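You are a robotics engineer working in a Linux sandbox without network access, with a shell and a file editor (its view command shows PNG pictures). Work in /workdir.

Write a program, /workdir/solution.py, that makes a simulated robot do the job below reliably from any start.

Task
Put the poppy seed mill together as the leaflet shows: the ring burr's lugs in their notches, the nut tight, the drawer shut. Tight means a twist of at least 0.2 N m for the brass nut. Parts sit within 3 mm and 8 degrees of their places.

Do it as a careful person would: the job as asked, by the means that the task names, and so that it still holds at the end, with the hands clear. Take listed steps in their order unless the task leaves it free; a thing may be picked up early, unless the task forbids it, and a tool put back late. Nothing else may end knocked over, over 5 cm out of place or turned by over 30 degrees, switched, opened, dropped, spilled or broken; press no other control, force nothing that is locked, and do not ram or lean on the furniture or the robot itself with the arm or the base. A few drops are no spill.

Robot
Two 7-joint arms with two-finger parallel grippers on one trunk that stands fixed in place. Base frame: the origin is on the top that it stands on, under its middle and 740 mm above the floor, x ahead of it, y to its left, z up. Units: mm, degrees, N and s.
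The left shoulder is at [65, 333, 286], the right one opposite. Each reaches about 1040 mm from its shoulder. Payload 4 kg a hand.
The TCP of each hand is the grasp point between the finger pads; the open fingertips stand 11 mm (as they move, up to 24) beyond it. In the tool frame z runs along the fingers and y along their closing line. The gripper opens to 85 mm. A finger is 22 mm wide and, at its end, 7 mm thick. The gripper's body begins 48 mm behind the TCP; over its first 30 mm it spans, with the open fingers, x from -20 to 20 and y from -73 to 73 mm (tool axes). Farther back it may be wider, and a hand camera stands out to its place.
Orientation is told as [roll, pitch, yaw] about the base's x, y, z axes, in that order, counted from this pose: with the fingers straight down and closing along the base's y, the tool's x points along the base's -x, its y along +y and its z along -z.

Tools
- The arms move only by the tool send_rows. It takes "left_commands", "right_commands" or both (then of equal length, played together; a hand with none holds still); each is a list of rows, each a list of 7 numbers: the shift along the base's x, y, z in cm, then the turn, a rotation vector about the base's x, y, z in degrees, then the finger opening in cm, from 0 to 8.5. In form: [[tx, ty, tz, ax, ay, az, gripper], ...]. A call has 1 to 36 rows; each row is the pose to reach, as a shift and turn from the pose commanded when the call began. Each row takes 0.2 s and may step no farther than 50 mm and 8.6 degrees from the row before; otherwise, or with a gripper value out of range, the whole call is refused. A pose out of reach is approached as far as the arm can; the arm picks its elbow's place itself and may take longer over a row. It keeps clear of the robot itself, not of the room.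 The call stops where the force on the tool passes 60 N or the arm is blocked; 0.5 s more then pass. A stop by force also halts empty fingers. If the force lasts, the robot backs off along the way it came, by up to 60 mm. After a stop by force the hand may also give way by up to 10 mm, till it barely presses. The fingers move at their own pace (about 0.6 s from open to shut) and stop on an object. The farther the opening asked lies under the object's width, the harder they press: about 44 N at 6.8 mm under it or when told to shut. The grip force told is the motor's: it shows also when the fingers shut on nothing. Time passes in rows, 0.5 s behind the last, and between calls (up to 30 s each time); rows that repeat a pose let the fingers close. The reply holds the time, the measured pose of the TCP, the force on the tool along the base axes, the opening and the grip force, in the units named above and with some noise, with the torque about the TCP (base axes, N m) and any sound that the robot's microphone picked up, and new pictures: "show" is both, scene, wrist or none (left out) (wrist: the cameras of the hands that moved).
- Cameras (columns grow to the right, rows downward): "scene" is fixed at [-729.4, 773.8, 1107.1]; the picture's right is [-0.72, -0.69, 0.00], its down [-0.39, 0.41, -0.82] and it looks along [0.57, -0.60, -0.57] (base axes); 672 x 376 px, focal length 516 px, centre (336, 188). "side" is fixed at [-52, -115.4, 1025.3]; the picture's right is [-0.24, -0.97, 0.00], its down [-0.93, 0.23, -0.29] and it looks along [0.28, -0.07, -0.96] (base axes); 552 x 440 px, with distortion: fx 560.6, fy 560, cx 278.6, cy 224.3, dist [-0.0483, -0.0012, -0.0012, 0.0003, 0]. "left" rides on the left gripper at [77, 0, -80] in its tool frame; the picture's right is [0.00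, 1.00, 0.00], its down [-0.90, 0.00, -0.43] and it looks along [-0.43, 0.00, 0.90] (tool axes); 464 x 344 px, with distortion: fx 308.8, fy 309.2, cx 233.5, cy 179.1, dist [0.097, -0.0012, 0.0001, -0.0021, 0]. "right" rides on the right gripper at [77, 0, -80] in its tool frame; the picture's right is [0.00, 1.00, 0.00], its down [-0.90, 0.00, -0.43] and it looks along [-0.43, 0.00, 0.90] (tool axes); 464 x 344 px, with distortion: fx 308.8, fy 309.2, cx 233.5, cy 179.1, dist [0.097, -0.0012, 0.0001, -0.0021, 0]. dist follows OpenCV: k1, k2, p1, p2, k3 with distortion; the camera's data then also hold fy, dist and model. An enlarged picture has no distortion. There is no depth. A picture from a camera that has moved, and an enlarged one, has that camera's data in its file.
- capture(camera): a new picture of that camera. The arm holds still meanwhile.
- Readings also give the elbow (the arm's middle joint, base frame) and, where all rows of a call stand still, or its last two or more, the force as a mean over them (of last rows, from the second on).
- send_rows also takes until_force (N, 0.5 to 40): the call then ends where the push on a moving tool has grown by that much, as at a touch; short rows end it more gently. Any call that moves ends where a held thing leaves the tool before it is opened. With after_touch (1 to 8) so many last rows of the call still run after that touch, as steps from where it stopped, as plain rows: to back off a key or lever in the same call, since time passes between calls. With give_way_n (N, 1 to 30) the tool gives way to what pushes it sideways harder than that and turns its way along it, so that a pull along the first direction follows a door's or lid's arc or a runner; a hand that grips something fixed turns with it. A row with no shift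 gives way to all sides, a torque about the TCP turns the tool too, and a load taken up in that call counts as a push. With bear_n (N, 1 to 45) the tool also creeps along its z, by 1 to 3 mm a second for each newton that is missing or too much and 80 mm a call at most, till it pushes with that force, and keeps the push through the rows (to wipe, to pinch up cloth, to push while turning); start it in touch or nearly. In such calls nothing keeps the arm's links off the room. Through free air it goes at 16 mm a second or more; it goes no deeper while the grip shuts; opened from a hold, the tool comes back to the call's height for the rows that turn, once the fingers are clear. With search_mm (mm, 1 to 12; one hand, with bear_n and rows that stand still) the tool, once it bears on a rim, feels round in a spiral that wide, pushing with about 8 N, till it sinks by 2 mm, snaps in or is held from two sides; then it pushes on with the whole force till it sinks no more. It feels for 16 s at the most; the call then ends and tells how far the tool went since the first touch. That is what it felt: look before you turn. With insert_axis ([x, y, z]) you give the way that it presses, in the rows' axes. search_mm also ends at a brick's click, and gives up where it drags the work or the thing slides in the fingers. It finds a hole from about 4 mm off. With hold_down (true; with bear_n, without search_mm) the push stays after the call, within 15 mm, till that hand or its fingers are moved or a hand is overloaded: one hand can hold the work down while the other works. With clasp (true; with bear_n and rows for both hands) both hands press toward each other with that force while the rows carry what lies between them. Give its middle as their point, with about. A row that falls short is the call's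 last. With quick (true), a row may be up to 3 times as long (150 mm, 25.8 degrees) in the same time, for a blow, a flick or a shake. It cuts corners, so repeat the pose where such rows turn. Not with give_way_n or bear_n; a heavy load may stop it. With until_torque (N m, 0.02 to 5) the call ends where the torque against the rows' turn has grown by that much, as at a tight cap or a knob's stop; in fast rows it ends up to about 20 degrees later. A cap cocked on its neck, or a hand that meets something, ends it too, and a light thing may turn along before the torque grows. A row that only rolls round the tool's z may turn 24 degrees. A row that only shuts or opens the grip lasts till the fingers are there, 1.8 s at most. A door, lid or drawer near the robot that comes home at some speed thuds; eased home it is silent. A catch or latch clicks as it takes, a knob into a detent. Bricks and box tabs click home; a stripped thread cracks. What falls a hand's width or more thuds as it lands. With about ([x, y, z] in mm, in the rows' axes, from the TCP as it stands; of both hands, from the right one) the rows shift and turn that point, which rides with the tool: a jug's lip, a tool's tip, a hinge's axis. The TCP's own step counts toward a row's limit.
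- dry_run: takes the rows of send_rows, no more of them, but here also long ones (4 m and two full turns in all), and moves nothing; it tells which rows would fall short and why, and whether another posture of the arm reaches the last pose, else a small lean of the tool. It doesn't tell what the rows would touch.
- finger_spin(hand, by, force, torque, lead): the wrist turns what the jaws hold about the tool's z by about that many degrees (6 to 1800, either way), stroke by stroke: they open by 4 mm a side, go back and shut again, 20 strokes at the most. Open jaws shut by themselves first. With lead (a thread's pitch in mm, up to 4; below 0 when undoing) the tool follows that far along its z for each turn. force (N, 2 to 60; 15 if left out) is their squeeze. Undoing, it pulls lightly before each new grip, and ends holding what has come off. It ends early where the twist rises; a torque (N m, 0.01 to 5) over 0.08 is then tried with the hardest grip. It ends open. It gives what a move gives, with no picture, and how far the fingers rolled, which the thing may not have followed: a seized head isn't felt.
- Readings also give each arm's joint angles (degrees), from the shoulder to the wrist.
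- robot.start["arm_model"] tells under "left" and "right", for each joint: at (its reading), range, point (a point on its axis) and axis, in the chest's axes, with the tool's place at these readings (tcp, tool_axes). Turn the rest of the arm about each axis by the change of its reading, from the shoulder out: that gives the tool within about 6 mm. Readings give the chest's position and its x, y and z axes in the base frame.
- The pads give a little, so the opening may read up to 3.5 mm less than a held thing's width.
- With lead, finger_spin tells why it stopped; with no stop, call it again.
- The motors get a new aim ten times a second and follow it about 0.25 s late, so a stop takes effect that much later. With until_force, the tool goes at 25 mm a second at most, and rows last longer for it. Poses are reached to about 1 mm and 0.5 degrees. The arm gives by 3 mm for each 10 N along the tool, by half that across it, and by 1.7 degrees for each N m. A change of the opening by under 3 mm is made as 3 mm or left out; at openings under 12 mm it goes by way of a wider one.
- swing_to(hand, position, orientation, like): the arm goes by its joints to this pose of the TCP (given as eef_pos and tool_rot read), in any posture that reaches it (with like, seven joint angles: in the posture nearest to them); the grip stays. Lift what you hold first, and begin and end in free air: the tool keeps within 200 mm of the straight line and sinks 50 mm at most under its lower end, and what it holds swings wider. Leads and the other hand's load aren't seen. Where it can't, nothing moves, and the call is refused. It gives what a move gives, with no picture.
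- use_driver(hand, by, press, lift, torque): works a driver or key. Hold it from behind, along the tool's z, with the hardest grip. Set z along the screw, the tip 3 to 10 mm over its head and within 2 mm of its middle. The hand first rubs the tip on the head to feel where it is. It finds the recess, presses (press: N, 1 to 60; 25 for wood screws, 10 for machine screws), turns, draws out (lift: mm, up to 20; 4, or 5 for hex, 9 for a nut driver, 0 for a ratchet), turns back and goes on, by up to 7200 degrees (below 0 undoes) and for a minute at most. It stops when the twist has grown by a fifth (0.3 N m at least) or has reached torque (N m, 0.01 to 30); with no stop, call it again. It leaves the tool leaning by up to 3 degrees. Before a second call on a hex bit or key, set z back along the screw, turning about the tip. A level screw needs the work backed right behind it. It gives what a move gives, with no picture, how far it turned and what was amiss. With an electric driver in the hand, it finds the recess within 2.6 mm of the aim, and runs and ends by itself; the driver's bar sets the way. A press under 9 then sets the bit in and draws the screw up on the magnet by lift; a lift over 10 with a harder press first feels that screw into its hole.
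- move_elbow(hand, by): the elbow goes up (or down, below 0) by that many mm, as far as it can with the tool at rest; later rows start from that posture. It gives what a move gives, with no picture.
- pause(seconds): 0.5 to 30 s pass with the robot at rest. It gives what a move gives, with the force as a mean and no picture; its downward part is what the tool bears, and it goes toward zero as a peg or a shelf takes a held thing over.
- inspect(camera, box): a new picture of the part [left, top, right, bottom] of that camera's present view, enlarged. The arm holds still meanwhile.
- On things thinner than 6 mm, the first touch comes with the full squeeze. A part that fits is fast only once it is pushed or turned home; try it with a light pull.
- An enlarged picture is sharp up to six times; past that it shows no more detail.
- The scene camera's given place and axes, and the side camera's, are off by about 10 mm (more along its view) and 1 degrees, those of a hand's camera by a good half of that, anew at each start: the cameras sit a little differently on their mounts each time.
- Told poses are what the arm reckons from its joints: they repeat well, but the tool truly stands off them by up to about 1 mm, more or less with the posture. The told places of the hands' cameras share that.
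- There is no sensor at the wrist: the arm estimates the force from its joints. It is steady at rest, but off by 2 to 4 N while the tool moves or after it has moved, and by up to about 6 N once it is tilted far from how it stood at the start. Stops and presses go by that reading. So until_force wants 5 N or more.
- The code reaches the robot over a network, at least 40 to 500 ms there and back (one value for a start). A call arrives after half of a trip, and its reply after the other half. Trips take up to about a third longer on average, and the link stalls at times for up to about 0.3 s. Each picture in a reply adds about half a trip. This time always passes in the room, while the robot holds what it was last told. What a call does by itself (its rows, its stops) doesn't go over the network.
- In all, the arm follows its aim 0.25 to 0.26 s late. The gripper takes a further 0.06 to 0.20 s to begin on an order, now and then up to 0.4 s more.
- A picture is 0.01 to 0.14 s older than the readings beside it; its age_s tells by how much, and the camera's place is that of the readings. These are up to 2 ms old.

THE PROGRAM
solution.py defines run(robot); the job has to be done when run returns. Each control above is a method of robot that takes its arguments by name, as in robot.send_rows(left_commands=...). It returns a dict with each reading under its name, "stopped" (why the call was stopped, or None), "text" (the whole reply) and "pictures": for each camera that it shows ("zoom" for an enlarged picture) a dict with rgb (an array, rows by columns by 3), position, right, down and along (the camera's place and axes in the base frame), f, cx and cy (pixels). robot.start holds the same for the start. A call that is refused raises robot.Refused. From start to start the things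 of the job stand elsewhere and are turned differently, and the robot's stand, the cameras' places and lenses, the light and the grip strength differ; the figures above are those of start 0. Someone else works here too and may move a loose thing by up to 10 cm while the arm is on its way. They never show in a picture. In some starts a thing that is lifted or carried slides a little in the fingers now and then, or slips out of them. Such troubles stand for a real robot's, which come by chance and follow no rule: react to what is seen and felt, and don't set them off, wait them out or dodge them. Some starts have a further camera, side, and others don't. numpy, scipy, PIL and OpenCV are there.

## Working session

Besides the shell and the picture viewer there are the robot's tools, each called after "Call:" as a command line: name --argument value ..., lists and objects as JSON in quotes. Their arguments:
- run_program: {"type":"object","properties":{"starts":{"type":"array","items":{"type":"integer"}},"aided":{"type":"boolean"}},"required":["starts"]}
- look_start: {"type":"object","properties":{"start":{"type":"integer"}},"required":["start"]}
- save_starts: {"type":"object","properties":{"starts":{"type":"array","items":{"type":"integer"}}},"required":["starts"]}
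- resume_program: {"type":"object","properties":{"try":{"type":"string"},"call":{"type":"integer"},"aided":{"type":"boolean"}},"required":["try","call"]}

Start 0 reads:
time_s: 0.0
left_eef_pos: [371.3, -59.5, 340.2]
left_tool_rot: [-0.1, 0.0, 0.0]
left_contact_force: [0.0, 0.0, 0.0]
left_wrist_torque: [0.0, 0.0, 0.0]
left_grip_width: 85.2
left_finger_force: 0.1
left_joint angles: [60.2, 26.0, 15.7, 67.1, -6.9, 87.6, 134.2]
left_elbow: [156.9, 171.0, 663.0]
right_eef_pos: [415.2, -487.5, 355.6]
right_tool_rot: [0.0, 0.0, 0.0]
right_contact_force: [0.0, 0.0, 0.0]
right_wrist_torque: [0.0, 0.0, 0.0]
right_grip_width: 85.2
right_finger_force: 0.0
right_joint angles: [17.3, 13.2, 53.3, 87.2, -10.6, 84.9, -143.8]
right_elbow: [159.1, -307.1, 694.0]
chest position: [-0.1, 0.2, 285.8]
chest axes: [[1.0, 0.0, 0.0], [0.0, 1.0, 0.0], [0.0, 0.0, 1.0]]
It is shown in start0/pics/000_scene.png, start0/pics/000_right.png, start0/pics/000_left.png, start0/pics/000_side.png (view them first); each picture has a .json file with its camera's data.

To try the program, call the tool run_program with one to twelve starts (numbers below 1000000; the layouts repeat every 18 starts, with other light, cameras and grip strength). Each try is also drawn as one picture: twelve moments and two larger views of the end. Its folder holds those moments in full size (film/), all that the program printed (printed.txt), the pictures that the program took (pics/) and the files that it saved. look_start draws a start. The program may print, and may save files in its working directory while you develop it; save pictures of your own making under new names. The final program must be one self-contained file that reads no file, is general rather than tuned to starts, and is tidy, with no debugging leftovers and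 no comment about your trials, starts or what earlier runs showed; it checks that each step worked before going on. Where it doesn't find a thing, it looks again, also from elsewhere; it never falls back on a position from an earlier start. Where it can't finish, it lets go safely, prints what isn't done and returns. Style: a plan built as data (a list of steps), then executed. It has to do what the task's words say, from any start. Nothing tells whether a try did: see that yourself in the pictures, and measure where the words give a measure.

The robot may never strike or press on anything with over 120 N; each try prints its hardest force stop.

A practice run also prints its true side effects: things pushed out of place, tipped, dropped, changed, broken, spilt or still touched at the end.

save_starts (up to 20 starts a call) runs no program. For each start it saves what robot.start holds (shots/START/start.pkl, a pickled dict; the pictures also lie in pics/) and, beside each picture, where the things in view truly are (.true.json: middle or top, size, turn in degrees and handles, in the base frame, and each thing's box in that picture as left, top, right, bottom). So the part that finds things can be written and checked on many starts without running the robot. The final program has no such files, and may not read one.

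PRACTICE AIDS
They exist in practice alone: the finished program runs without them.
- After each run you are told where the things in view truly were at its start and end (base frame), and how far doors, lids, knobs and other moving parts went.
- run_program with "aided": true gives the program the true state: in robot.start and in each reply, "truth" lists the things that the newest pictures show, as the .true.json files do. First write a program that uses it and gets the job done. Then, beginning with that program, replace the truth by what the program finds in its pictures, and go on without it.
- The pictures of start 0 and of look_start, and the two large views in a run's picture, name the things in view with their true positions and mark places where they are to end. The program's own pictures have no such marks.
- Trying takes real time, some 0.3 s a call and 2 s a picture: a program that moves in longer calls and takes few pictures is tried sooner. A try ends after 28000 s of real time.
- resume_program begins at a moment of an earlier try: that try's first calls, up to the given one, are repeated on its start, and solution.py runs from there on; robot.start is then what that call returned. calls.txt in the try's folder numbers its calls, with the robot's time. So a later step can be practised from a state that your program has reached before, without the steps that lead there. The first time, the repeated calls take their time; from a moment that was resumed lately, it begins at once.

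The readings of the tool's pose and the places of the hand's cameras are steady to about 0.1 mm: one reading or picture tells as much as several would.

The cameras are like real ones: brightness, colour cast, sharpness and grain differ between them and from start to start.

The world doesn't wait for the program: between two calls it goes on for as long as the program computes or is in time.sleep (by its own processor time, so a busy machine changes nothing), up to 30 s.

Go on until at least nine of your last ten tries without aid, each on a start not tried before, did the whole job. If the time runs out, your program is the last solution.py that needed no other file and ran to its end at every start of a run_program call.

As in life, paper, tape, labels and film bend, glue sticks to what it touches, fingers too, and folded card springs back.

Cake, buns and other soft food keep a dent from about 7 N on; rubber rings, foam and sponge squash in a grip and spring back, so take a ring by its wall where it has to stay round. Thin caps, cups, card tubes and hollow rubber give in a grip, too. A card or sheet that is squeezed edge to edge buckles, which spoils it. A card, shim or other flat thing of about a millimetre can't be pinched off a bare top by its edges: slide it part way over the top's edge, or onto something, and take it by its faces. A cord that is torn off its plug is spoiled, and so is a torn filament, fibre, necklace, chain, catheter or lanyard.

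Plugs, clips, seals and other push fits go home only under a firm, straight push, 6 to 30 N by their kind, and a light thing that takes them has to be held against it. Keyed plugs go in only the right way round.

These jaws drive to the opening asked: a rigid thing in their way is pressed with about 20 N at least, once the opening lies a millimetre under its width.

```bash
cd /workdir; ls -laR . | head -60; cat start0/pics/*.json | head -200; nproc; free -g
```

```text
.:
total 16
drwxr-xr-x  4 agent agent 4096 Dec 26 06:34 .
drwxr-xr-x 22 root  root  4096 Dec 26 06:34 ..
drwxr-xr-x  2 agent agent 4096 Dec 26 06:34 pics
drwxr-xr-x  3 agent agent 4096 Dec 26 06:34 start0

./pics:
total 8
drwxr-xr-x 2 agent agent 4096 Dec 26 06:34 .
drwxr-xr-x 4 agent agent 4096 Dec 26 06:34 ..

./start0:
total 12
drwxr-xr-x 3 agent agent 4096 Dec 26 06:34 .
drwxr-xr-x 4 agent agent 4096 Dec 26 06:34 ..
drwxr-xr-x 2 agent agent 4096 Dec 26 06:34 pics

./start0/pics:
total 1220
drwxr-xr-x 2 agent agent   4096 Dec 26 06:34 .
drwxr-xr-x 3 agent agent   4096 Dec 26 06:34 ..
-rw-r--r-- 1 agent agent    271 Jan  1  1970 000_left.json
-rw-r--r-- 1 agent agent 222371 Jan  1  1970 000_left.png
-rw-r--r-- 1 agent agent    273 Jan  1  1970 000_right.json
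-rw-r--r-- 1 agent agent 167849 Jan  1  1970 000_right.png
-rw-r--r-- 1 agent agent    197 Jan  1  1970 000_scene.json
-rw-r--r-- 1 agent agent 455481 Jan  1  1970 000_scene.png
-rw-r--r-- 1 agent agent    273 Jan  1  1970 000_side.json
-rw-r--r-- 1 agent agent 368964 Jan  1  1970 000_side.png
{"position": [294.4, -58.7, 419.7], "right": [0.0013, 1.0, -0.0035], "down": [0.9028, 0.0004, 0.4302], "along": [0.4302, -0.0038, -0.9028], "f": 308.8, "cx": 233.5, "cy": 179.1, "fy": 309.2, "dist": [0.097, -0.0012, 0.0001, -0.0021, 0], "model": "radial", "age_s": 0.047}{"position": [338.4, -487.7, 435.3], "right": [0.0016, 1.0, -0.0017], "down": [0.9029, -0.0007, 0.4299], "along": [0.4299, -0.0022, -0.9029], "f": 308.8, "cx": 233.5, "cy": 179.1, "fy": 309.2, "dist": [0.097, -0.0012, 0.0001, -0.0021, 0], "model": "radial", "age_s": 0.039}{"position": [-729.4, 773.8, 1107.1], "right": [-0.7246, -0.6892, 0.0], "down": [-0.3925, 0.4127, -0.822], "along": [0.5665, -0.5956, -0.5696], "f": 516.5, "cx": 336.0, "cy": 188.0, "age_s": 0.066}{"position": [-52.0, -115.4, 1025.3], "right": [-0.2433, -0.97, 0.0], "down": [-0.9289, 0.233, -0.2878], "along": [0.2791, -0.07, -0.9577], "f": 560.6, "cx": 278.6, "cy": 224.3, "fy": 560.0, "dist": [-0.0483, -0.0012, -0.0012, 0.0003, 0], "model": "radial", "age_s": 0.059}2
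               total        used        free      shared  buff/cache   available
Mem:               3           0           3           0           0           3
Swap:              0           0           0
```

View /workdir/start0/pics/000_scene.png

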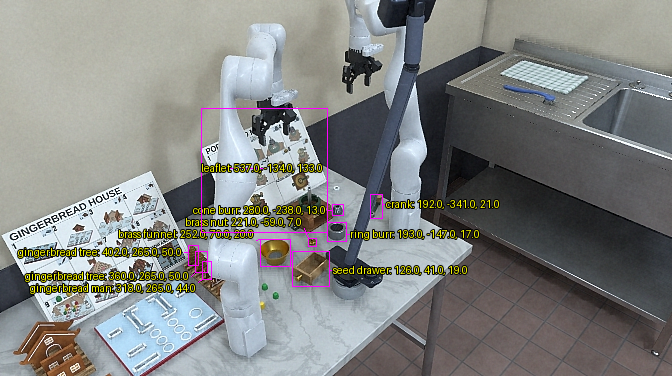

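View /workdir/start0/pics/000_side.png

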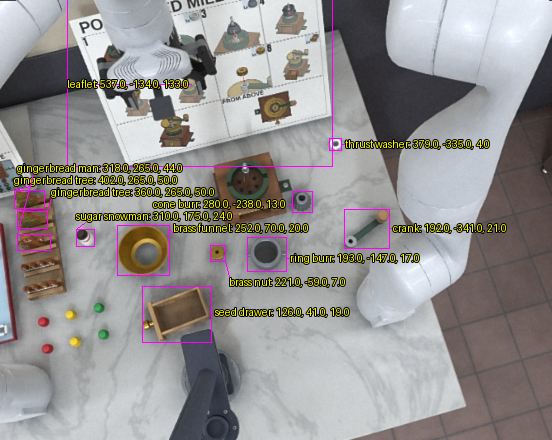

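View /workdir/start0/pics/000_left.png

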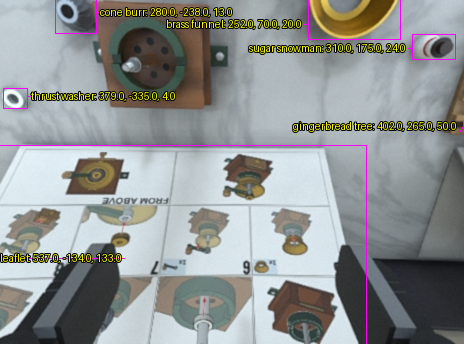

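View /workdir/start0/pics/000_right.png

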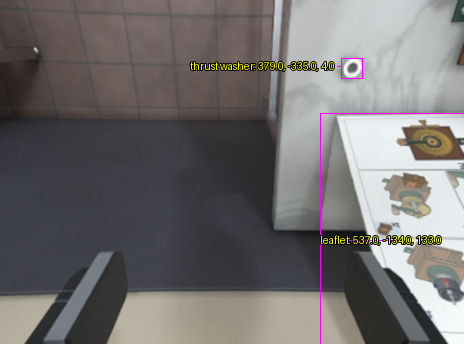

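Call:
save_starts --starts '[0,1,2,3,4,5,6,7,8,9,10,11,12,13,14,15,16,17]'

```text
shots/0: start.pkl, pics/000_scene.true.json, pics/000_right.true.json, pics/000_left.true.json, pics/000_side.true.json
shots/1: start.pkl, pics/000_scene.true.json, pics/000_right.true.json, pics/000_left.true.json, pics/000_side.true.json
shots/2: start.pkl, pics/000_scene.true.json, pics/000_right.true.json, pics/000_left.true.json, pics/000_side.true.json
shots/3: start.pkl, pics/000_scene.true.json, pics/000_right.true.json, pics/000_left.true.json, pics/000_side.true.json
shots/4: start.pkl, pics/000_scene.true.json, pics/000_right.true.json, pics/000_left.true.json, pics/000_side.true.json
shots/5: start.pkl, pics/000_scene.true.json, pics/000_right.true.json, pics/000_left.true.json, pics/000_side.true.json
shots/6: start.pkl, pics/000_scene.true.json, pics/000_right.true.json, pics/000_left.true.json, pics/000_side.true.json
shots/7: start.pkl, pics/000_scene.true.json, pics/000_right.true.json, pics/000_left.true.json, pics/000_side.true.json
shots/8: start.pkl, pics/000_scene.true.json, pics/000_right.true.json, pics/000_left.true.json, pics/000_side.true.json
shots/9: start.pkl, pics/000_scene.true.json, pics/000_right.true.json, pics/000_left.true.json, pics/000_side.true.json
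shots/10: start.pkl, pics/000_scene.true.json, pics/000_right.true.json, pics/000_left.true.json, pics/000_side.true.json
shots/11: start.pkl, pics/000_scene.true.json, pics/000_right.true.json, pics/000_left.true.json, pics/000_side.true.json
shots/12: start.pkl, pics/000_scene.true.json, pics/000_right.true.json, pics/000_left.true.json, pics/000_side.true.json
shots/13: start.pkl, pics/000_scene.true.json, pics/000_right.true.json, pics/000_left.true.json, pics/000_side.true.json
shots/14: start.pkl, pics/000_scene.true.json, pics/000_right.true.json, pics/000_left.true.json, pics/000_side.true.json
shots/15: start.pkl, pics/000_scene.true.json, pics/000_right.true.json, pics/000_left.true.json, pics/000_side.true.json
shots/16: start.pkl, pics/000_scene.true.json, pics/000_right.true.json, pics/000_left.true.json, pics/000_side.true.json
shots/17: start.pkl, pics/000_scene.true.json, pics/000_right.true.json, pics/000_left.true.json, pics/000_side.true.json
```

```bash
cd /workdir; ls -R shots/0 shots/1; cat shots/0/pics/000_side.true.json; echo; python3 -c "
import pickle
s=pickle.load(open('shots/0/start.pkl','rb'))
for k,v in s.items():
    if k=='pictures':
        for c,p in v.items(): print(c,{a:(b if a!='rgb' else b.shape) for a,b in p.items()})
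    else: print(k,repr(v))
"; python3 -V; pip list 2>/dev/null
```

```text
shots/0:
pics
start.pkl

shots/0/pics:
000_left.json
000_left.png
000_left.true.json
000_right.json
000_right.png
000_right.true.json
000_scene.json
000_scene.png
000_scene.true.json
000_side.json
000_side.png
000_side.true.json

shots/1:
pics
start.pkl

shots/1/pics:
000_left.json
000_left.png
000_left.true.json
000_right.json
000_right.png
000_right.true.json
000_scene.json
000_scene.png
000_scene.true.json
000_side.json
000_side.png
000_side.true.json
{"time_s": 0.0, "things": [{"name": "thrust washer", "centre": [379.0, -335.0, 4.0], "size": [23.0, 23.0, 8.0], "yaw": -123.0, "tilt": 0, "foot_top_z": [0.0, 8.0], "box": [329, 138, 341, 150]}, {"name": "cone burr", "centre": [280.0, -238.0, 13.0], "size": [39.0, 39.0, 26.0], "yaw": -98.0, "tilt": 0, "foot_top_z": [0.0, 26.0], "box": [292, 191, 312, 212]}, {"name": "ring burr", "centre": [193.0, -147.0, 17.0], "size": [72.0, 58.0, 34.0], "yaw": -103.0, "tilt": 0, "foot_top_z": [0.0, 34.0], "box": [247, 237, 286, 271]}, {"name": "brass funnel", "centre": [252.0, 70.0, 20.0], "size": [96.0, 96.0, 40.0], "yaw": 27.0, "tilt": 0, "foot_top_z": [0.0, 40.0], "box": [117, 225, 169, 275]}, {"name": "crank", "centre": [192.0, -341.0, 21.0], "size": [96.0, 23.0, 41.0], "yaw": -68.0, "tilt": 0, "foot_top_z": [0.0, 41.0], "box": [344, 209, 389, 248]}, {"name": "seed drawer", "centre": [126.0, 41.0, 19.0], "size": [72.0, 116.0, 37.0], "yaw": -173.0, "tilt": 0, "foot_top_z": [0.0, 37.0], "box": [142, 286, 211, 342]}, {"name": "brass nut", "centre": [221.0, -59.0, 7.0], "size": [27.0, 27.0, 14.0], "yaw": 55.0, "tilt": 0, "foot_top_z": [0.0, 14.0], "box": [210, 245, 225, 261]}, {"name": "leaflet", "centre": [537.0, -134.0, 133.0], "size": [420.0, 193.0, 265.0], "yaw":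 -90.0, "tilt": 0, "foot_top_z": [0.0, 265.0], "box": [67, -2, 332, 166]}, {"name": "sugar snowman", "centre": [310.0, 175.0, 24.0], "size": [25.0, 25.0, 48.0], "yaw": -90.0, "tilt": 0, "foot_top_z": [0.0, 48.0], "box": [76, 229, 94, 246]}, {"name": "gingerbread tree", "centre": [360.0, 265.0, 50.0], "size": [50.0, 7.0, 80.0], "yaw": -90.0, "tilt": 0, "foot_top_z": [10.0, 90.0], "box": [17, 211, 47, 228]}, {"name": "gingerbread tree", "centre": [402.0, 265.0, 50.0], "size": [50.0, 7.0, 80.0], "yaw": -90.0, "tilt": 0, "foot_top_z": [10.0, 90.0], "box": [14, 190, 44, 208]}, {"name": "gingerbread man", "centre": [318.0, 265.0, 44.0], "size": [49.0, 7.0, 68.0], "yaw": -90.0, "tilt": 0, "foot_top_z": [10.0, 79.0], "box": [17, 234, 50, 250]}]}
stopped None
text 'time_s: 0.0\nleft_eef_pos: [371.3, -59.5, 340.2]\nleft_tool_rot: [-0.1, 0.0, 0.0]\nleft_contact_force: [0.0, 0.0, 0.0]\nleft_wrist_torque: [0.0, 0.0, 0.0]\nleft_grip_width: 85.2\nleft_finger_force: 0.1\nleft_joint angles: [60.2, 26.0, 15.7, 67.1, -6.9, 87.6, 134.2]\nleft_elbow: [156.9, 171.0, 663.0]\nright_eef_pos: [415.2, -487.5, 355.6]\nright_tool_rot: [0.0, 0.0, 0.0]\nright_contact_force: [0.0, 0.0, 0.0]\nright_wrist_torque: [0.0, 0.0, 0.0]\nright_grip_width: 85.2\nright_finger_force: 0.0\nright_joint angles: [17.3, 13.2, 53.3, 87.2, -10.6, 84.9, -143.8]\nright_elbow: [159.1, -307.1, 694.0]\nchest position: [-0.1, 0.2, 285.8]\nchest axes: [[1.0, 0.0, 0.0], [0.0, 1.0, 0.0], [0.0, 0.0, 1.0]]'
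time_s 0.0
left_eef_pos [371.3, -59.5, 340.2]
left_tool_rot [-0.1, 0.0, 0.0]
left_contact_force [0.0, 0.0, 0.0]
left_wrist_torque [0.0, 0.0, 0.0]
left_grip_width 85.2
left_finger_force 0.1
left_joint angles [60.2, 26.0, 15.7, 67.1, -6.9, 87.6, 134.2]
left_elbow [156.9, 171.0, 663.0]
right_eef_pos [415.2, -487.5, 355.6]
right_tool_rot [0.0, 0.0, 0.0]
right_contact_force [0.0, 0.0, 0.0]
right_wrist_torque [0.0, 0.0, 0.0]
right_grip_width 85.2
right_finger_force 0.0
right_joint angles [17.3, 13.2, 53.3, 87.2, -10.6, 84.9, -143.8]
right_elbow [159.1, -307.1, 694.0]
chest position [-0.1, 0.2, 285.8]
chest axes [[1.0, 0.0, 0.0], [0.0, 1.0, 0.0], [0.0, 0.0, 1.0]]
scene {'position': array([-729.4,  773.8, 1107.1]), 'right': array([-0.7246, -0.6892,  0.    ]), 'down': array([-0.3925,  0.4127, -0.822 ]), 'along': array([ 0.5665, -0.5956, -0.5696]), 'f': 516.5, 'cx': 336.0, 'cy': 188.0, 'age_s': 0.066, 'rgb': (376, 672, 3)}
right {'position': array([ 338.4, -487.7,  435.3]), 'right': array([ 0.0016,  1.    , -0.0017]), 'down': array([ 9.029e-01, -7.000e-04,  4.299e-01]), 'along': array([ 0.4299, -0.0022, -0.9029]), 'f': 308.8, 'cx': 233.5, 'cy': 179.1, 'fy': 309.2, 'dist': array([ 0.097 , -0.0012,  0.0001, -0.0021,  0.    ]), 'model': 'radial', 'age_s': 0.039, 'rgb': (344, 464, 3)}
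left {'position': array([294.4, -58.7, 419.7]), 'right': array([ 0.0013,  1.    , -0.0035]), 'down': array([9.028e-01, 4.000e-04, 4.302e-01]), 'along': array([ 0.4302, -0.0038, -0.9028]), 'f': 308.8, 'cx': 233.5, 'cy': 179.1, 'fy': 309.2, 'dist': array([ 0.097 , -0.0012,  0.0001, -0.0021,  0.    ]), 'model': 'radial', 'age_s': 0.047, 'rgb': (344, 464, 3)}
side {'position': array([ -52. , -115.4, 1025.3]), 'right': array([-0.2433, -0.97  ,  0.    ]), 'down': array([-0.9289,  0.233 , -0.2878]), 'along': array([ 0.2791, -0.07  , -0.9577]), 'f': 560.6, 'cx': 278.6, 'cy': 224.3, 'fy': 560.0, 'dist': array([-0.0483, -0.0012, -0.0012,  0.0003,  0.    ]), 'model': 'radial', 'age_s': 0.059, 'rgb': (440, 552, 3)}
arm_model {'left': {'at': [60.23, 26.02, 15.65, 67.14, -6.89, 87.62, 134.2], 'range': [[-175.0, 175.0], [-126.0, 126.0], [-175.0, 175.0], [2.0, 145.0], [-175.0, 175.0], [-117.0, 117.0], [-175.0, 175.0]], 'point': [[60.0, 330.0, -128.3], [64.7, 332.7, 0.0], [116.0, 255.7, 189.1], [157.3, 171.2, 377.4], [297.9, 17.5, 368.3], [371.5, -58.5, 364.0], [371.3, -59.0, 196.6]], 'axis': [[0.0, 0.0, -1.0], [0.868, 0.4965, 0.0], [0.2178, -0.3808, 0.8986], [0.7154, 0.6886, 0.1184], [0.6963, -0.7166, -0.0401], [0.7171, 0.697, -0.0016], [-0.0002, -0.002, -1.0]], 'slides': [False, False, False, False, False, False, False], 'tcp': [371.3, -59.3, 54.5], 'tool_axes': [[-1.0, 0.0003, 0.0002], [0.0003, 1.0, -0.002], [-0.0002, -0.002, -1.0]]}, 'right': {'at': [17.31, 13.21, 53.35, 87.21, -10.57, 84.89, -143.78], 'range': [[-175.0, 175.0], [-126.0, 126.0], [-175.0, 175.0], [2.0, 145.0], [-175.0, 175.0], [-117.0, 117.0], [-175.0, 175.0]], 'point': [[60.0, -330.0, -128.3], [61.6, -335.1, 0.0], [109.4, -326.9, 204.8], [158.9, -307.5, 408.5], [330.0, -425.2, 388.8], [415.1, -487.4, 379.4], [415.2,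 -487.4, 212.0]], 'axis': [[0.0, 0.0, 1.0], [-0.2975, 0.9547, 0.0], [-0.2182, -0.068, -0.9735], [0.5681, 0.8023, -0.1834], [-0.8032, 0.589, 0.0888], [0.5913, 0.8064, -0.0006], [0.0002, 0.0006, 1.0]], 'slides': [False, False, False, False, False, False, False], 'tcp': [415.2, -487.5, 69.9], 'tool_axes': [[-1.0, 0.0006, 0.0002], [0.0006, 1.0, -0.0006], [-0.0002, -0.0006, -1.0]]}}
Python 3.13.15
```

```bash
cd /workdir; python3 -c "
import numpy, scipy, cv2, PIL; print(numpy.__version__, scipy.__version__, cv2.__version__, PIL.__version__)
"; python3 -c "import torch" ; python3 -c "import sklearn"; python3 -c "import matplotlib"; python3 -c "import numba"; which gcc g++ cc; 
cat > /tmp/ov.py <<'E'
import pickle, json, glob, numpy as np, cv2
names=['thrust washer','cone burr','ring burr','brass funnel','crank','seed drawer','brass nut','leaflet']
for i in range(18):
    s=pickle.load(open(f'shots/{i}/start.pkl','rb'))
    th={}
    for f in glob.glob(f'shots/{i}/pics/*.true.json'):
        for t in json.load(open(f))['things']: th[t['name']]=t
    print(i, list(s['pictures']), s['left_eef_pos'], s['right_eef_pos'], s['chest position'])
    for n in names:
        if n in th: t=th[n]; print('   ',n,t['centre'],t['size'],t['yaw'],t['tilt'])
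    print('    others',[(n,t['centre'][:2]) for n,t in th.items() if n not in names])
E
python3 /tmp/ov.py
```

```text
2.3.5 1.16.1 4.12.0 12.3.0
0 ['scene', 'right', 'left', 'side'] [371.3, -59.5, 340.2] [415.2, -487.5, 355.6] [-0.1, 0.2, 285.8]
    thrust washer [379.0, -335.0, 4.0] [23.0, 23.0, 8.0] -123.0 0
    cone burr [280.0, -238.0, 13.0] [39.0, 39.0, 26.0] -98.0 0
    ring burr [193.0, -147.0, 17.0] [72.0, 58.0, 34.0] -103.0 0
    brass funnel [252.0, 70.0, 20.0] [96.0, 96.0, 40.0] 27.0 0
    crank [192.0, -341.0, 21.0] [96.0, 23.0, 41.0] -68.0 0
    seed drawer [126.0, 41.0, 19.0] [72.0, 116.0, 37.0] -173.0 0
    brass nut [221.0, -59.0, 7.0] [27.0, 27.0, 14.0] 55.0 0
    leaflet [537.0, -134.0, 133.0] [420.0, 193.0, 265.0] -90.0 0
    others [('sugar snowman', [310.0, 175.0]), ('gingerbread tree', [402.0, 265.0]), ('gingerbread man', [318.0, 265.0])]
1 ['scene', 'right', 'left', 'side'] [456.2, -57.8, 420.3] [439.6, -508.2, 353.4] [0.1, -0.0, 285.9]
    thrust washer [323.0, -366.0, 4.0] [23.0, 23.0, 8.0] -26.0 0
    cone burr [353.0, -312.0, 13.0] [39.0, 39.0, 26.0] 93.0 0
    ring burr [271.0, -165.0, 17.0] [72.0, 58.0, 34.0] 0.0 0
    brass funnel [448.0, 78.0, 20.0] [96.0, 96.0, 40.0] 79.0 0
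    crank [151.0, -161.0, 21.0] [96.0, 23.0, 41.0] -136.0 0
    seed drawer [245.0, 3.0, 19.0] [72.0, 116.0, 37.0] -23.0 0
    brass nut [412.0, -249.0, 7.0] [27.0, 27.0, 14.0] 21.0 0
    leaflet [634.0, -179.0, 133.0] [420.0, 193.0, 265.0] -90.0 0
    others []
2 ['scene', 'right', 'left', 'side'] [452.5, -81.3, 343.3] [424.8, -476.2, 345.0] [-0.0, 0.1, 285.9]
    thrust washer [281.0, -293.0, 4.0] [23.0, 23.0, 8.0] -115.0 0
    cone burr [315.0, -144.0, 13.0] [39.0, 39.0, 26.0] 155.0 0
    ring burr [177.0, -185.0, 17.0] [72.0, 58.0, 34.0] -178.0 0
    brass funnel [414.0, 43.0, 20.0] [96.0, 96.0, 40.0] -31.0 0
    crank [404.0, -291.0, 21.0] [96.0, 23.0, 41.0] 126.0 0
    seed drawer [136.0, -24.0, 19.0] [72.0, 116.0, 37.0] 63.0 0
    brass nut [298.0, -54.0, 7.0] [27.0, 27.0, 14.0] 84.0 0
    leaflet [631.0, -113.0, 133.0] [420.0, 193.0, 265.0] -91.0 0
    others [('sugar snowman', [410.0, 175.0])]
3 ['scene', 'right', 'left', 'side'] [452.4, -76.9, 329.2] [426.9, -455.1, 373.5] [-0.0, 0.1, 285.8]
    thrust washer [160.0, -401.0, 4.0] [23.0, 23.0, 8.0] 147.0 0
    cone burr [381.0, -421.0, 13.0] [39.0, 39.0, 26.0] 156.0 0
    ring burr [425.0, -338.0, 17.0] [72.0, 58.0, 34.0] 103.0 0
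    brass funnel [388.0, -18.0, 20.0] [96.0, 96.0, 40.0] -112.0 0
    crank [230.0, -243.0, 21.0] [96.0, 23.0, 41.0] -12.0 0
    seed drawer [225.0, -13.0, 19.0] [72.0, 116.0, 37.0] -120.0 0
    brass nut [214.0, -326.0, 7.0] [27.0, 27.0, 14.0] 131.0 0
    leaflet [581.0, -223.0, 133.0] [420.0, 193.0, 265.0] -88.0 0
    others [('sugar snowman', [360.0, 125.0]), ('gingerbread tree', [410.0, 215.0]), ('gingerbread man', [368.0, 215.0]), ('gingerbread fence', [326.0, 215.0]), ('biscuit rack', [368.0, 215.0]), ('green gumdrop', [225.0, 126.0])]
4 ['scene', 'right', 'left', 'side'] [542.7, -30.2, 327.8] [427.3, -531.2, 352.1] [-0.1, 0.1, 285.8]
    thrust washer [205.0, -295.0, 4.0] [23.0, 23.0, 8.0] -94.0 0
    cone burr [214.0, -231.0, 13.0] [39.0, 39.0, 26.0] 33.0 0
    ring burr [345.0, -289.0, 17.0] [72.0, 58.0, 34.0] 102.0 0
    brass funnel [316.0, 23.0, 20.0] [96.0, 96.0, 40.0] 62.0 0
    crank [26.0, -121.0, 21.0] [96.0, 23.0, 41.0] 139.0 0
    seed drawer [123.0, 47.0, 19.0] [72.0, 116.0, 37.0] -20.0 0
    brass nut [193.0, -343.0, 7.0] [27.0, 27.0, 14.0] 73.0 0
    leaflet [532.0, -163.0, 133.0] [420.0, 193.0, 265.0] -91.0 0
    others [('gingerbread tree', [360.0, 265.0]), ('sugar snowman', [310.0, 175.0])]
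5 ['scene', 'right', 'left', 'side'] [453.7, -72.1, 386.1] [383.7, -546.4, 389.6] [-0.2, -0.1, 285.9]
    thrust washer [361.0, -215.0, 4.0] [23.0, 23.0, 8.0] 128.0 0
    cone burr [282.0, -344.0, 13.0] [39.0, 39.0, 26.0] 54.0 0
    ring burr [175.0, -310.0, 17.0] [72.0, 58.0, 34.0] -162.0 0
    brass funnel [316.0, 83.0, 20.0] [96.0, 96.0, 40.0] -90.0 0
    crank [447.0, -303.0, 21.0] [96.0, 23.0, 41.0] -138.0 0
    seed drawer [161.0, -63.0, 19.0] [72.0, 116.0, 37.0] -161.0 0
    brass nut [495.0, -177.0, 7.0] [27.0, 27.0, 14.0] 133.0 0
    leaflet [630.0, -69.0, 133.0] [420.0, 193.0, 265.0] -91.0 0
    others [('sugar snowman', [410.0, 175.0])]
6 ['scene', 'right', 'left', 'side'] [538.4, -76.2, 300.0] [427.9, -529.8, 323.1] [0.0, -0.1, 285.9]
    thrust washer [235.0, -524.0, 4.0] [23.0, 23.0, 8.0] 7.0 0
    cone burr [356.0, -434.0, 13.0] [39.0, 39.0, 26.0] 16.0 0
    ring burr [316.0, -535.0, 17.0] [72.0, 58.0, 34.0] -11.0 0
    brass funnel [333.0, -172.0, 20.0] [96.0, 96.0, 40.0] 63.0 0
    crank [245.0, -311.0, 21.0] [96.0, 23.0, 41.0] -62.0 0
    seed drawer [178.0, -443.0, 19.0] [72.0, 116.0, 37.0] -90.0 0
    brass nut [351.0, -325.0, 7.0] [27.0, 27.0, 14.0] -136.0 0
    leaflet [602.0, -304.0, 133.0] [420.0, 193.0, 265.0] -93.0 0
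    others [('gingerbread tree', [460.0, 65.0]), ('sugar snowman', [410.0, -25.0]), ('gingerbread man', [418.0, 65.0]), ('biscuit rack', [418.0, 65.0]), ('gingerbread fence', [334.0, 65.0]), ('green gumdrop', [275.0, -24.0])]
7 ['scene', 'right', 'left', 'side'] [539.0, -70.1, 299.8] [406.1, -476.5, 354.0] [-0.2, 0.1, 285.8]
    thrust washer [223.0, -205.0, 4.0] [23.0, 23.0, 8.0] -66.0 0
    cone burr [311.0, -215.0, 13.0] [39.0, 39.0, 26.0] -96.0 0
    ring burr [401.0, -306.0, 17.0] [72.0, 58.0, 34.0] -49.0 0
    brass funnel [392.0, 66.0, 20.0] [96.0, 96.0, 40.0] -69.0 0
    crank [227.0, -286.0, 21.0] [96.0, 23.0, 41.0] -109.0 0
    seed drawer [207.0, -33.0, 19.0] [72.0, 116.0, 37.0] 138.0 0
    brass nut [142.0, -211.0, 7.0] [27.0, 27.0, 14.0] -143.0 0
    leaflet [625.0, -125.0, 133.0] [420.0, 193.0, 265.0] -91.0 0
    others [('sugar snowman', [410.0, 175.0]), ('gingerbread tree', [502.0, 265.0])]
8 ['scene', 'right', 'left', 'side'] [453.2, -78.6, 361.6] [405.9, -481.6, 403.1] [-0.0, 0.0, 285.8]
    thrust washer [424.0, -304.0, 4.0] [23.0, 23.0, 8.0] 169.0 0
    cone burr [307.0, -256.0, 13.0] [39.0, 39.0, 26.0] -136.0 0
    ring burr [164.0, -297.0, 17.0] [72.0, 58.0, 34.0] -171.0 0
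    brass funnel [399.0, 13.0, 20.0] [96.0, 96.0, 40.0] -178.0 0
    crank [317.0, -82.0, 21.0] [96.0, 23.0, 41.0] -95.0 0
    seed drawer [184.0, -181.0, 19.0] [72.0, 116.0, 37.0] 76.0 0
    brass nut [313.0, -321.0, 7.0] [27.0, 27.0, 14.0] 169.0 0
    leaflet [637.0, -128.0, 133.0] [420.0, 193.0, 265.0] -89.0 0
    others [('sugar snowman', [410.0, 175.0])]
9 ['scene', 'right', 'left', 'side'] [542.6, -29.4, 299.6] [389.4, -528.9, 369.1] [0.1, -0.0, 285.9]
    thrust washer [229.0, -336.0, 4.0] [23.0, 23.0, 8.0] 50.0 0
    cone burr [166.0, -295.0, 13.0] [39.0, 39.0, 26.0] -102.0 0
    ring burr [420.0, -304.0, 17.0] [72.0, 58.0, 34.0] -83.0 0
    brass funnel [454.0, 19.0, 20.0] [96.0, 96.0, 40.0] 6.0 0
    crank [319.0, -260.0, 21.0] [96.0, 23.0, 41.0] 40.0 0
    seed drawer [292.0, -89.0, 19.0] [72.0, 116.0, 37.0] 113.0 0
    brass nut [144.0, -117.0, 7.0] [27.0, 27.0, 14.0] 31.0 0
    leaflet [637.0, -163.0, 133.0] [420.0, 193.0, 265.0] -89.0 0
    others [('sugar snowman', [410.0, 175.0]), ('gingerbread tree', [460.0, 265.0]), ('gingerbread man', [418.0, 265.0]), ('biscuit rack', [418.0, 265.0]), ('gingerbread fence', [376.0, 265.0]), ('green gumdrop', [275.0, 176.0])]
10 ['scene', 'right', 'left', 'side'] [453.6, -75.5, 339.0] [436.0, -509.5, 390.0] [0.0, 0.0, 285.7]
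    thrust washer [111.0, -220.0, 4.0] [23.0, 23.0, 8.0] 47.0 0
    cone burr [359.0, -339.0, 13.0] [39.0, 39.0, 26.0] -41.0 0
    ring burr [311.0, -218.0, 17.0] [72.0, 58.0, 34.0] -131.0 0
    brass funnel [172.0, 61.0, 20.0] [96.0, 96.0, 40.0] -100.0 0
    crank [328.0, -92.0, 21.0] [96.0, 23.0, 41.0] 108.0 0
    seed drawer [302.0, 65.0, 19.0] [72.0, 116.0, 37.0] -10.0 0
    brass nut [159.0, -280.0, 7.0] [27.0, 27.0, 14.0] -29.0 0
    leaflet [615.0, -122.0, 133.0] [420.0, 193.0, 265.0] -83.0 0
    others [('sugar snowman', [410.0, 175.0])]
11 ['scene', 'right', 'left', 'side'] [460.2, -12.0, 400.9] [170.4, -662.2, 412.7] [0.2, -0.1, 285.6]
    thrust washer [124.0, -605.0, 4.0] [23.0, 23.0, 8.0] -170.0 0
    cone burr [343.0, -355.0, 13.0] [39.0, 39.0, 26.0] -73.0 0
    ring burr [258.0, -641.0, 17.0] [72.0, 58.0, 34.0] 60.0 0
    brass funnel [417.0, -244.0, 20.0] [96.0, 96.0, 40.0] -140.0 0
    crank [229.0, -534.0, 21.0] [96.0, 23.0, 41.0] 149.0 0
    seed drawer [199.0, -291.0, 19.0] [72.0, 116.0, 37.0] 143.0 0
    brass nut [295.0, -424.0, 7.0] [27.0, 27.0, 14.0] -19.0 0
    leaflet [634.0, 165.0, 133.0] [420.0, 193.0, 265.0] -90.0 0
    others [('gingerbread tree', [502.0, -35.0]), ('gingerbread man', [418.0, -35.0]), ('gingerbread fence', [334.0, -35.0]), ('biscuit rack', [418.0, -35.0]), ('sugar snowman', [410.0, -125.0]), ('red gumdrop', [275.0, -20.0])]
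12 ['scene', 'right', 'left', 'side'] [459.1, -18.0, 424.1] [343.6, -421.5, 425.4] [-0.1, -0.0, 285.9]
    thrust washer [351.0, -209.0, 4.0] [23.0, 23.0, 8.0] 50.0 0
    cone burr [267.0, -76.0, 13.0] [39.0, 39.0, 26.0] -180.0 0
    ring burr [451.0, -317.0, 17.0] [72.0, 58.0, 34.0] 16.0 0
    brass funnel [428.0, -22.0, 20.0] [96.0, 96.0, 40.0] 37.0 0
    crank [272.0, -216.0, 21.0] [96.0, 23.0, 41.0] 148.0 0
    seed drawer [193.0, 81.0, 19.0] [72.0, 116.0, 37.0] -22.0 0
    brass nut [318.0, -36.0, 7.0] [27.0, 27.0, 14.0] -94.0 0
    leaflet [626.0, -136.0, 133.0] [420.0, 193.0, 265.0] -87.0 0
    others []
13 ['scene', 'right', 'left', 'side'] [458.4, -42.8, 402.5] [380.0, -482.9, 355.1] [-0.1, -0.1, 285.6]
    thrust washer [461.0, -153.0, 4.0] [23.0, 23.0, 8.0] -20.0 0
    cone burr [480.0, -469.0, 13.0] [39.0, 39.0, 26.0] -49.0 0
    ring burr [343.0, -359.0, 17.0] [72.0, 58.0, 34.0] 33.0 0
    brass funnel [450.0, -57.0, 20.0] [96.0, 96.0, 40.0] 72.0 0
    crank [140.0, -213.0, 21.0] [96.0, 23.0, 41.0] -78.0 0
    seed drawer [322.0, -209.0, 19.0] [72.0, 116.0, 37.0] 170.0 0
    brass nut [485.0, -380.0, 7.0] [27.0, 27.0, 14.0] 153.0 0
    leaflet [634.0, -232.0, 133.0] [420.0, 193.0, 265.0] -91.0 0
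    others [('sugar snowman', [410.0, 75.0]), ('gingerbread tree', [502.0, 165.0]), ('gingerbread man', [418.0, 165.0]), ('gingerbread fence', [334.0, 165.0]), ('biscuit rack', [418.0, 165.0])]
14 ['scene', 'right', 'left', 'side'] [459.6, -1.2, 425.9] [408.7, -519.0, 409.3] [-0.1, 0.1, 286.0]
    thrust washer [316.0, -19.0, 4.0] [23.0, 23.0, 8.0] -18.0 0
    cone burr [483.0, -340.0, 13.0] [39.0, 39.0, 26.0] -96.0 0
    ring burr [206.0, -324.0, 17.0] [72.0, 58.0, 34.0] 73.0 0
    brass funnel [435.0, 30.0, 20.0] [96.0, 96.0, 40.0] -17.0 0
    crank [311.0, -223.0, 21.0] [96.0, 23.0, 41.0] 1.0 0
    seed drawer [203.0, -85.0, 19.0] [72.0, 116.0, 37.0] -173.0 0
    brass nut [317.0, -121.0, 7.0] [27.0, 27.0, 14.0] -146.0 0
    leaflet [638.0, -193.0, 133.0] [420.0, 193.0, 265.0] -90.0 0
    others [('sugar snowman', [410.0, 125.0]), ('gingerbread tree', [502.0, 215.0]), ('gingerbread man', [418.0, 215.0])]
15 ['scene', 'right', 'left', 'side'] [459.2, 4.7, 386.9] [428.5, -457.9, 338.2] [-0.1, 0.0, 286.0]
    thrust washer [461.0, -27.0, 4.0] [23.0, 23.0, 8.0] 102.0 0
    cone burr [232.0, -347.0, 13.0] [39.0, 39.0, 26.0] 164.0 0
    ring burr [450.0, -310.0, 17.0] [72.0, 58.0, 34.0] 118.0 0
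    brass funnel [342.0, 77.0, 20.0] [96.0, 96.0, 40.0] -76.0 0
    crank [240.0, -253.0, 21.0] [96.0, 23.0, 41.0] 26.0 0
    seed drawer [179.0, -70.0, 19.0] [72.0, 116.0, 37.0] -153.0 0
    brass nut [371.0, -262.0, 7.0] [27.0, 27.0, 14.0] -131.0 0
    leaflet [610.0, -180.0, 133.0] [420.0, 193.0, 265.0] -89.0 0
    others [('sugar snowman', [410.0, 175.0]), ('gingerbread tree', [502.0, 265.0]), ('gingerbread man', [418.0, 265.0])]
16 ['scene', 'right', 'left', 'side'] [369.4, -72.3, 390.4] [411.3, -473.4, 345.2] [-0.1, -0.0, 285.7]
    thrust washer [346.0, -80.0, 4.0] [23.0, 23.0, 8.0] 53.0 0
    cone burr [218.0, -165.0, 13.0] [39.0, 39.0, 26.0] 4.0 0
    ring burr [225.0, -320.0, 17.0] [72.0, 58.0, 34.0] 31.0 0
    brass funnel [368.0, 17.0, 20.0] [96.0, 96.0, 40.0] 9.0 0
    crank [303.0, -133.0, 21.0] [96.0, 23.0, 41.0] -169.0 0
    seed drawer [181.0, 23.0, 19.0] [72.0, 116.0, 37.0] 12.0 0
    brass nut [380.0, -312.0, 7.0] [27.0, 27.0, 14.0] 144.0 0
    leaflet [612.0, -162.0, 133.0] [420.0, 193.0, 265.0] -89.0 0
    others [('sugar snowman', [410.0, 175.0])]
17 ['scene', 'right', 'left', 'side'] [454.1, -72.7, 349.7] [358.6, -464.2, 347.4] [-0.2, -0.0, 285.9]
    thrust washer [197.0, -199.0, 4.0] [23.0, 23.0, 8.0] 140.0 0
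    cone burr [103.0, -149.0, 13.0] [39.0, 39.0, 26.0] -80.0 0
    ring burr [342.0, -281.0, 17.0] [72.0, 58.0, 34.0] 128.0 0
    brass funnel [260.0, 7.0, 20.0] [96.0, 96.0, 40.0] -52.0 0
    crank [204.0, -144.0, 21.0] [96.0, 23.0, 41.0] 177.0 0
    seed drawer [110.0, 15.0, 19.0] [72.0, 116.0, 37.0] 164.0 0
    brass nut [233.0, -352.0, 7.0] [27.0, 27.0, 14.0] -111.0 0
    leaflet [535.0, -155.0, 133.0] [420.0, 193.0, 265.0] -88.0 0
    others [('sugar snowman', [310.0, 175.0])]Traceback (most recent call last):
  File "<string>", line 1, in <module>
    import torch
ModuleNotFoundError: No module named 'torch'
Traceback (most recent call last):
  File "<string>", line 1, in <module>
    import sklearn
ModuleNotFoundError: No module named 'sklearn'
Traceback (most recent call last):
  File "<string>", line 1, in <module>
    import matplotlib
ModuleNotFoundError: No module named 'matplotlib'
Traceback (most recent call last):
  File "<string>", line 1, in <module>
    import numba
ModuleNotFoundError: No module named 'numba'
which: no gcc in (/usr/local/sbin:/usr/local/bin:/usr/sbin:/usr/bin:/sbin:/bin)
which: no g++ in (/usr/local/sbin:/usr/local/bin:/usr/sbin:/usr/bin:/sbin:/bin)
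which: no cc in (/usr/local/sbin:/usr/local/bin:/usr/sbin:/usr/bin:/sbin:/bin)
```

```bash
cd /workdir; mkdir -p v; cat > /tmp/m.py <<'E'
import pickle, numpy as np, cv2
for cam in ['side','scene']:
  ims=[]
  for i in range(18):
    s=pickle.load(open(f'shots/{i}/start.pkl','rb'))
    im=s['pictures'][cam]['rgb'][:,:,::-1].copy()
    cv2.putText(im,str(i),(5,25),0,1,(0,0,255),2)
    ims.append(im)
    print(i,cam,im.shape,s['pictures'][cam]['position'],s['pictures'][cam]['f'], s['pictures']['left']['rgb'].shape, s['pictures']['left']['f'])
  H=max(i.shape[0] for i in ims);W=max(i.shape[1] for i in ims)
  ims=[cv2.copyMakeBorder(i,0,H-i.shape[0],0,W-i.shape[1],0) for i in ims]
  for k in range(2):
    cv2.imwrite(f'v/{cam}{k}.png',np.vstack([np.hstack(ims[k*9+r*3:k*9+r*3+3]) for r in range(3)]))
E
python3 /tmp/m.py
```

```text
0 side (440, 552, 3) [ -52.  -115.4 1025.3] 560.6 (344, 464, 3) 308.8
1 side (440, 552, 3) [  89.7 -179.9 1062.3] 410.6 (344, 464, 3) 308.8
2 side (440, 552, 3) [ -56.3  -87.8 1384.1] 560.6 (344, 464, 3) 308.8
3 side (440, 552, 3) [ 296.7 -127.6 1028.4] 430.7 (344, 464, 3) 308.8
4 side (440, 552, 3) [ 324.7 -277.2 1079.4] 461.3 (344, 464, 3) 308.8
5 side (440, 552, 3) [  63.9 -215.6 1097.8] 421.9 (344, 464, 3) 308.8
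6 side (440, 552, 3) [ 360.7 -245.6 1025.9] 560.6 (344, 464, 3) 308.8
7 side (440, 552, 3) [ 361.2 -134.9 1054.1] 442.7 (344, 464, 3) 308.8
8 side (440, 552, 3) [ 119.3 -178.2 1072.6] 424.4 (344, 464, 3) 308.8
9 side (440, 552, 3) [  85.5 -186.5 1065.6] 410.8 (344, 464, 3) 308.8
10 side (440, 552, 3) [  88.1 -115.9 1431. ] 560.6 (344, 464, 3) 308.8
11 side (440, 552, 3) [ 103.9  -72.  1066.3] 412.6 (344, 464, 3) 308.8
12 side (440, 552, 3) [ -49.2 -195.3 1324.3] 560.6 (344, 464, 3) 308.8
13 side (440, 552, 3) [-129.7   24.9 1357.2] 560.6 (344, 464, 3) 308.8
14 side (440, 552, 3) [123.3  64.9 990.4] 414.3 (344, 464, 3) 308.8
15 side (440, 552, 3) [ 317.8 -123.6 1015.3] 418.5 (344, 464, 3) 308.8
16 side (440, 552, 3) [  33.6 -191.   996.5] 447.0 (344, 464, 3) 308.8
17 side (440, 552, 3) [  42.9 -142.3  997. ] 473.1 (344, 464, 3) 308.8
0 scene (376, 672, 3) [-729.4  773.8 1107.1] 516.5 (344, 464, 3) 308.8
1 scene (376, 672, 3) [-201.7  297.1  773. ] 454.7 (344, 464, 3) 308.8
2 scene (376, 672, 3) [-65.1 281.7 870.1] 406.4 (344, 464, 3) 308.8
3 scene (376, 672, 3) [-216.6  338.3  668.8] 440.6 (344, 464, 3) 308.8
4 scene (376, 672, 3) [-80.2 240.  938. ] 360.7 (344, 464, 3) 308.8
5 scene (376, 672, 3) [-128.2 -880.7  684.4] 516.5 (344, 464, 3) 308.8
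6 scene (376, 672, 3) [  57.3 -909.7  747.9] 479.2 (344, 464, 3) 308.8
7 scene (376, 672, 3) [-61.8 263.7 889.9] 432.1 (344, 464, 3) 308.8
8 scene (376, 672, 3) [ -150.1 -1070.8   980.4] 516.5 (344, 464, 3) 308.8
9 scene (376, 672, 3) [-208.9  322.1 1204.9] 516.5 (344, 464, 3) 308.8
10 scene (376, 672, 3) [-209.8  184.9  887.4] 383.2 (344, 464, 3) 308.8
11 scene (376, 672, 3) [-187.2 -989.5  708.5] 410.6 (344, 464, 3) 308.8
12 scene (376, 672, 3) [ 15.8 297.1 843. ] 337.3 (344, 464, 3) 308.8
13 scene (376, 672, 3) [-94.5 337.9 783. ] 516.5 (344, 464, 3) 308.8
14 scene (376, 672, 3) [  18.  -742.7  816.3] 456.2 (344, 464, 3) 308.8
15 scene (376, 672, 3) [-101.5  259.9  795. ] 438.8 (344, 464, 3) 308.8
16 scene (376, 672, 3) [-165.3  339.6  661.1] 415.4 (344, 464, 3) 308.8
17 scene (376, 672, 3) [-194.7  315.4  687. ] 392.8 (344, 464, 3) 308.8
```

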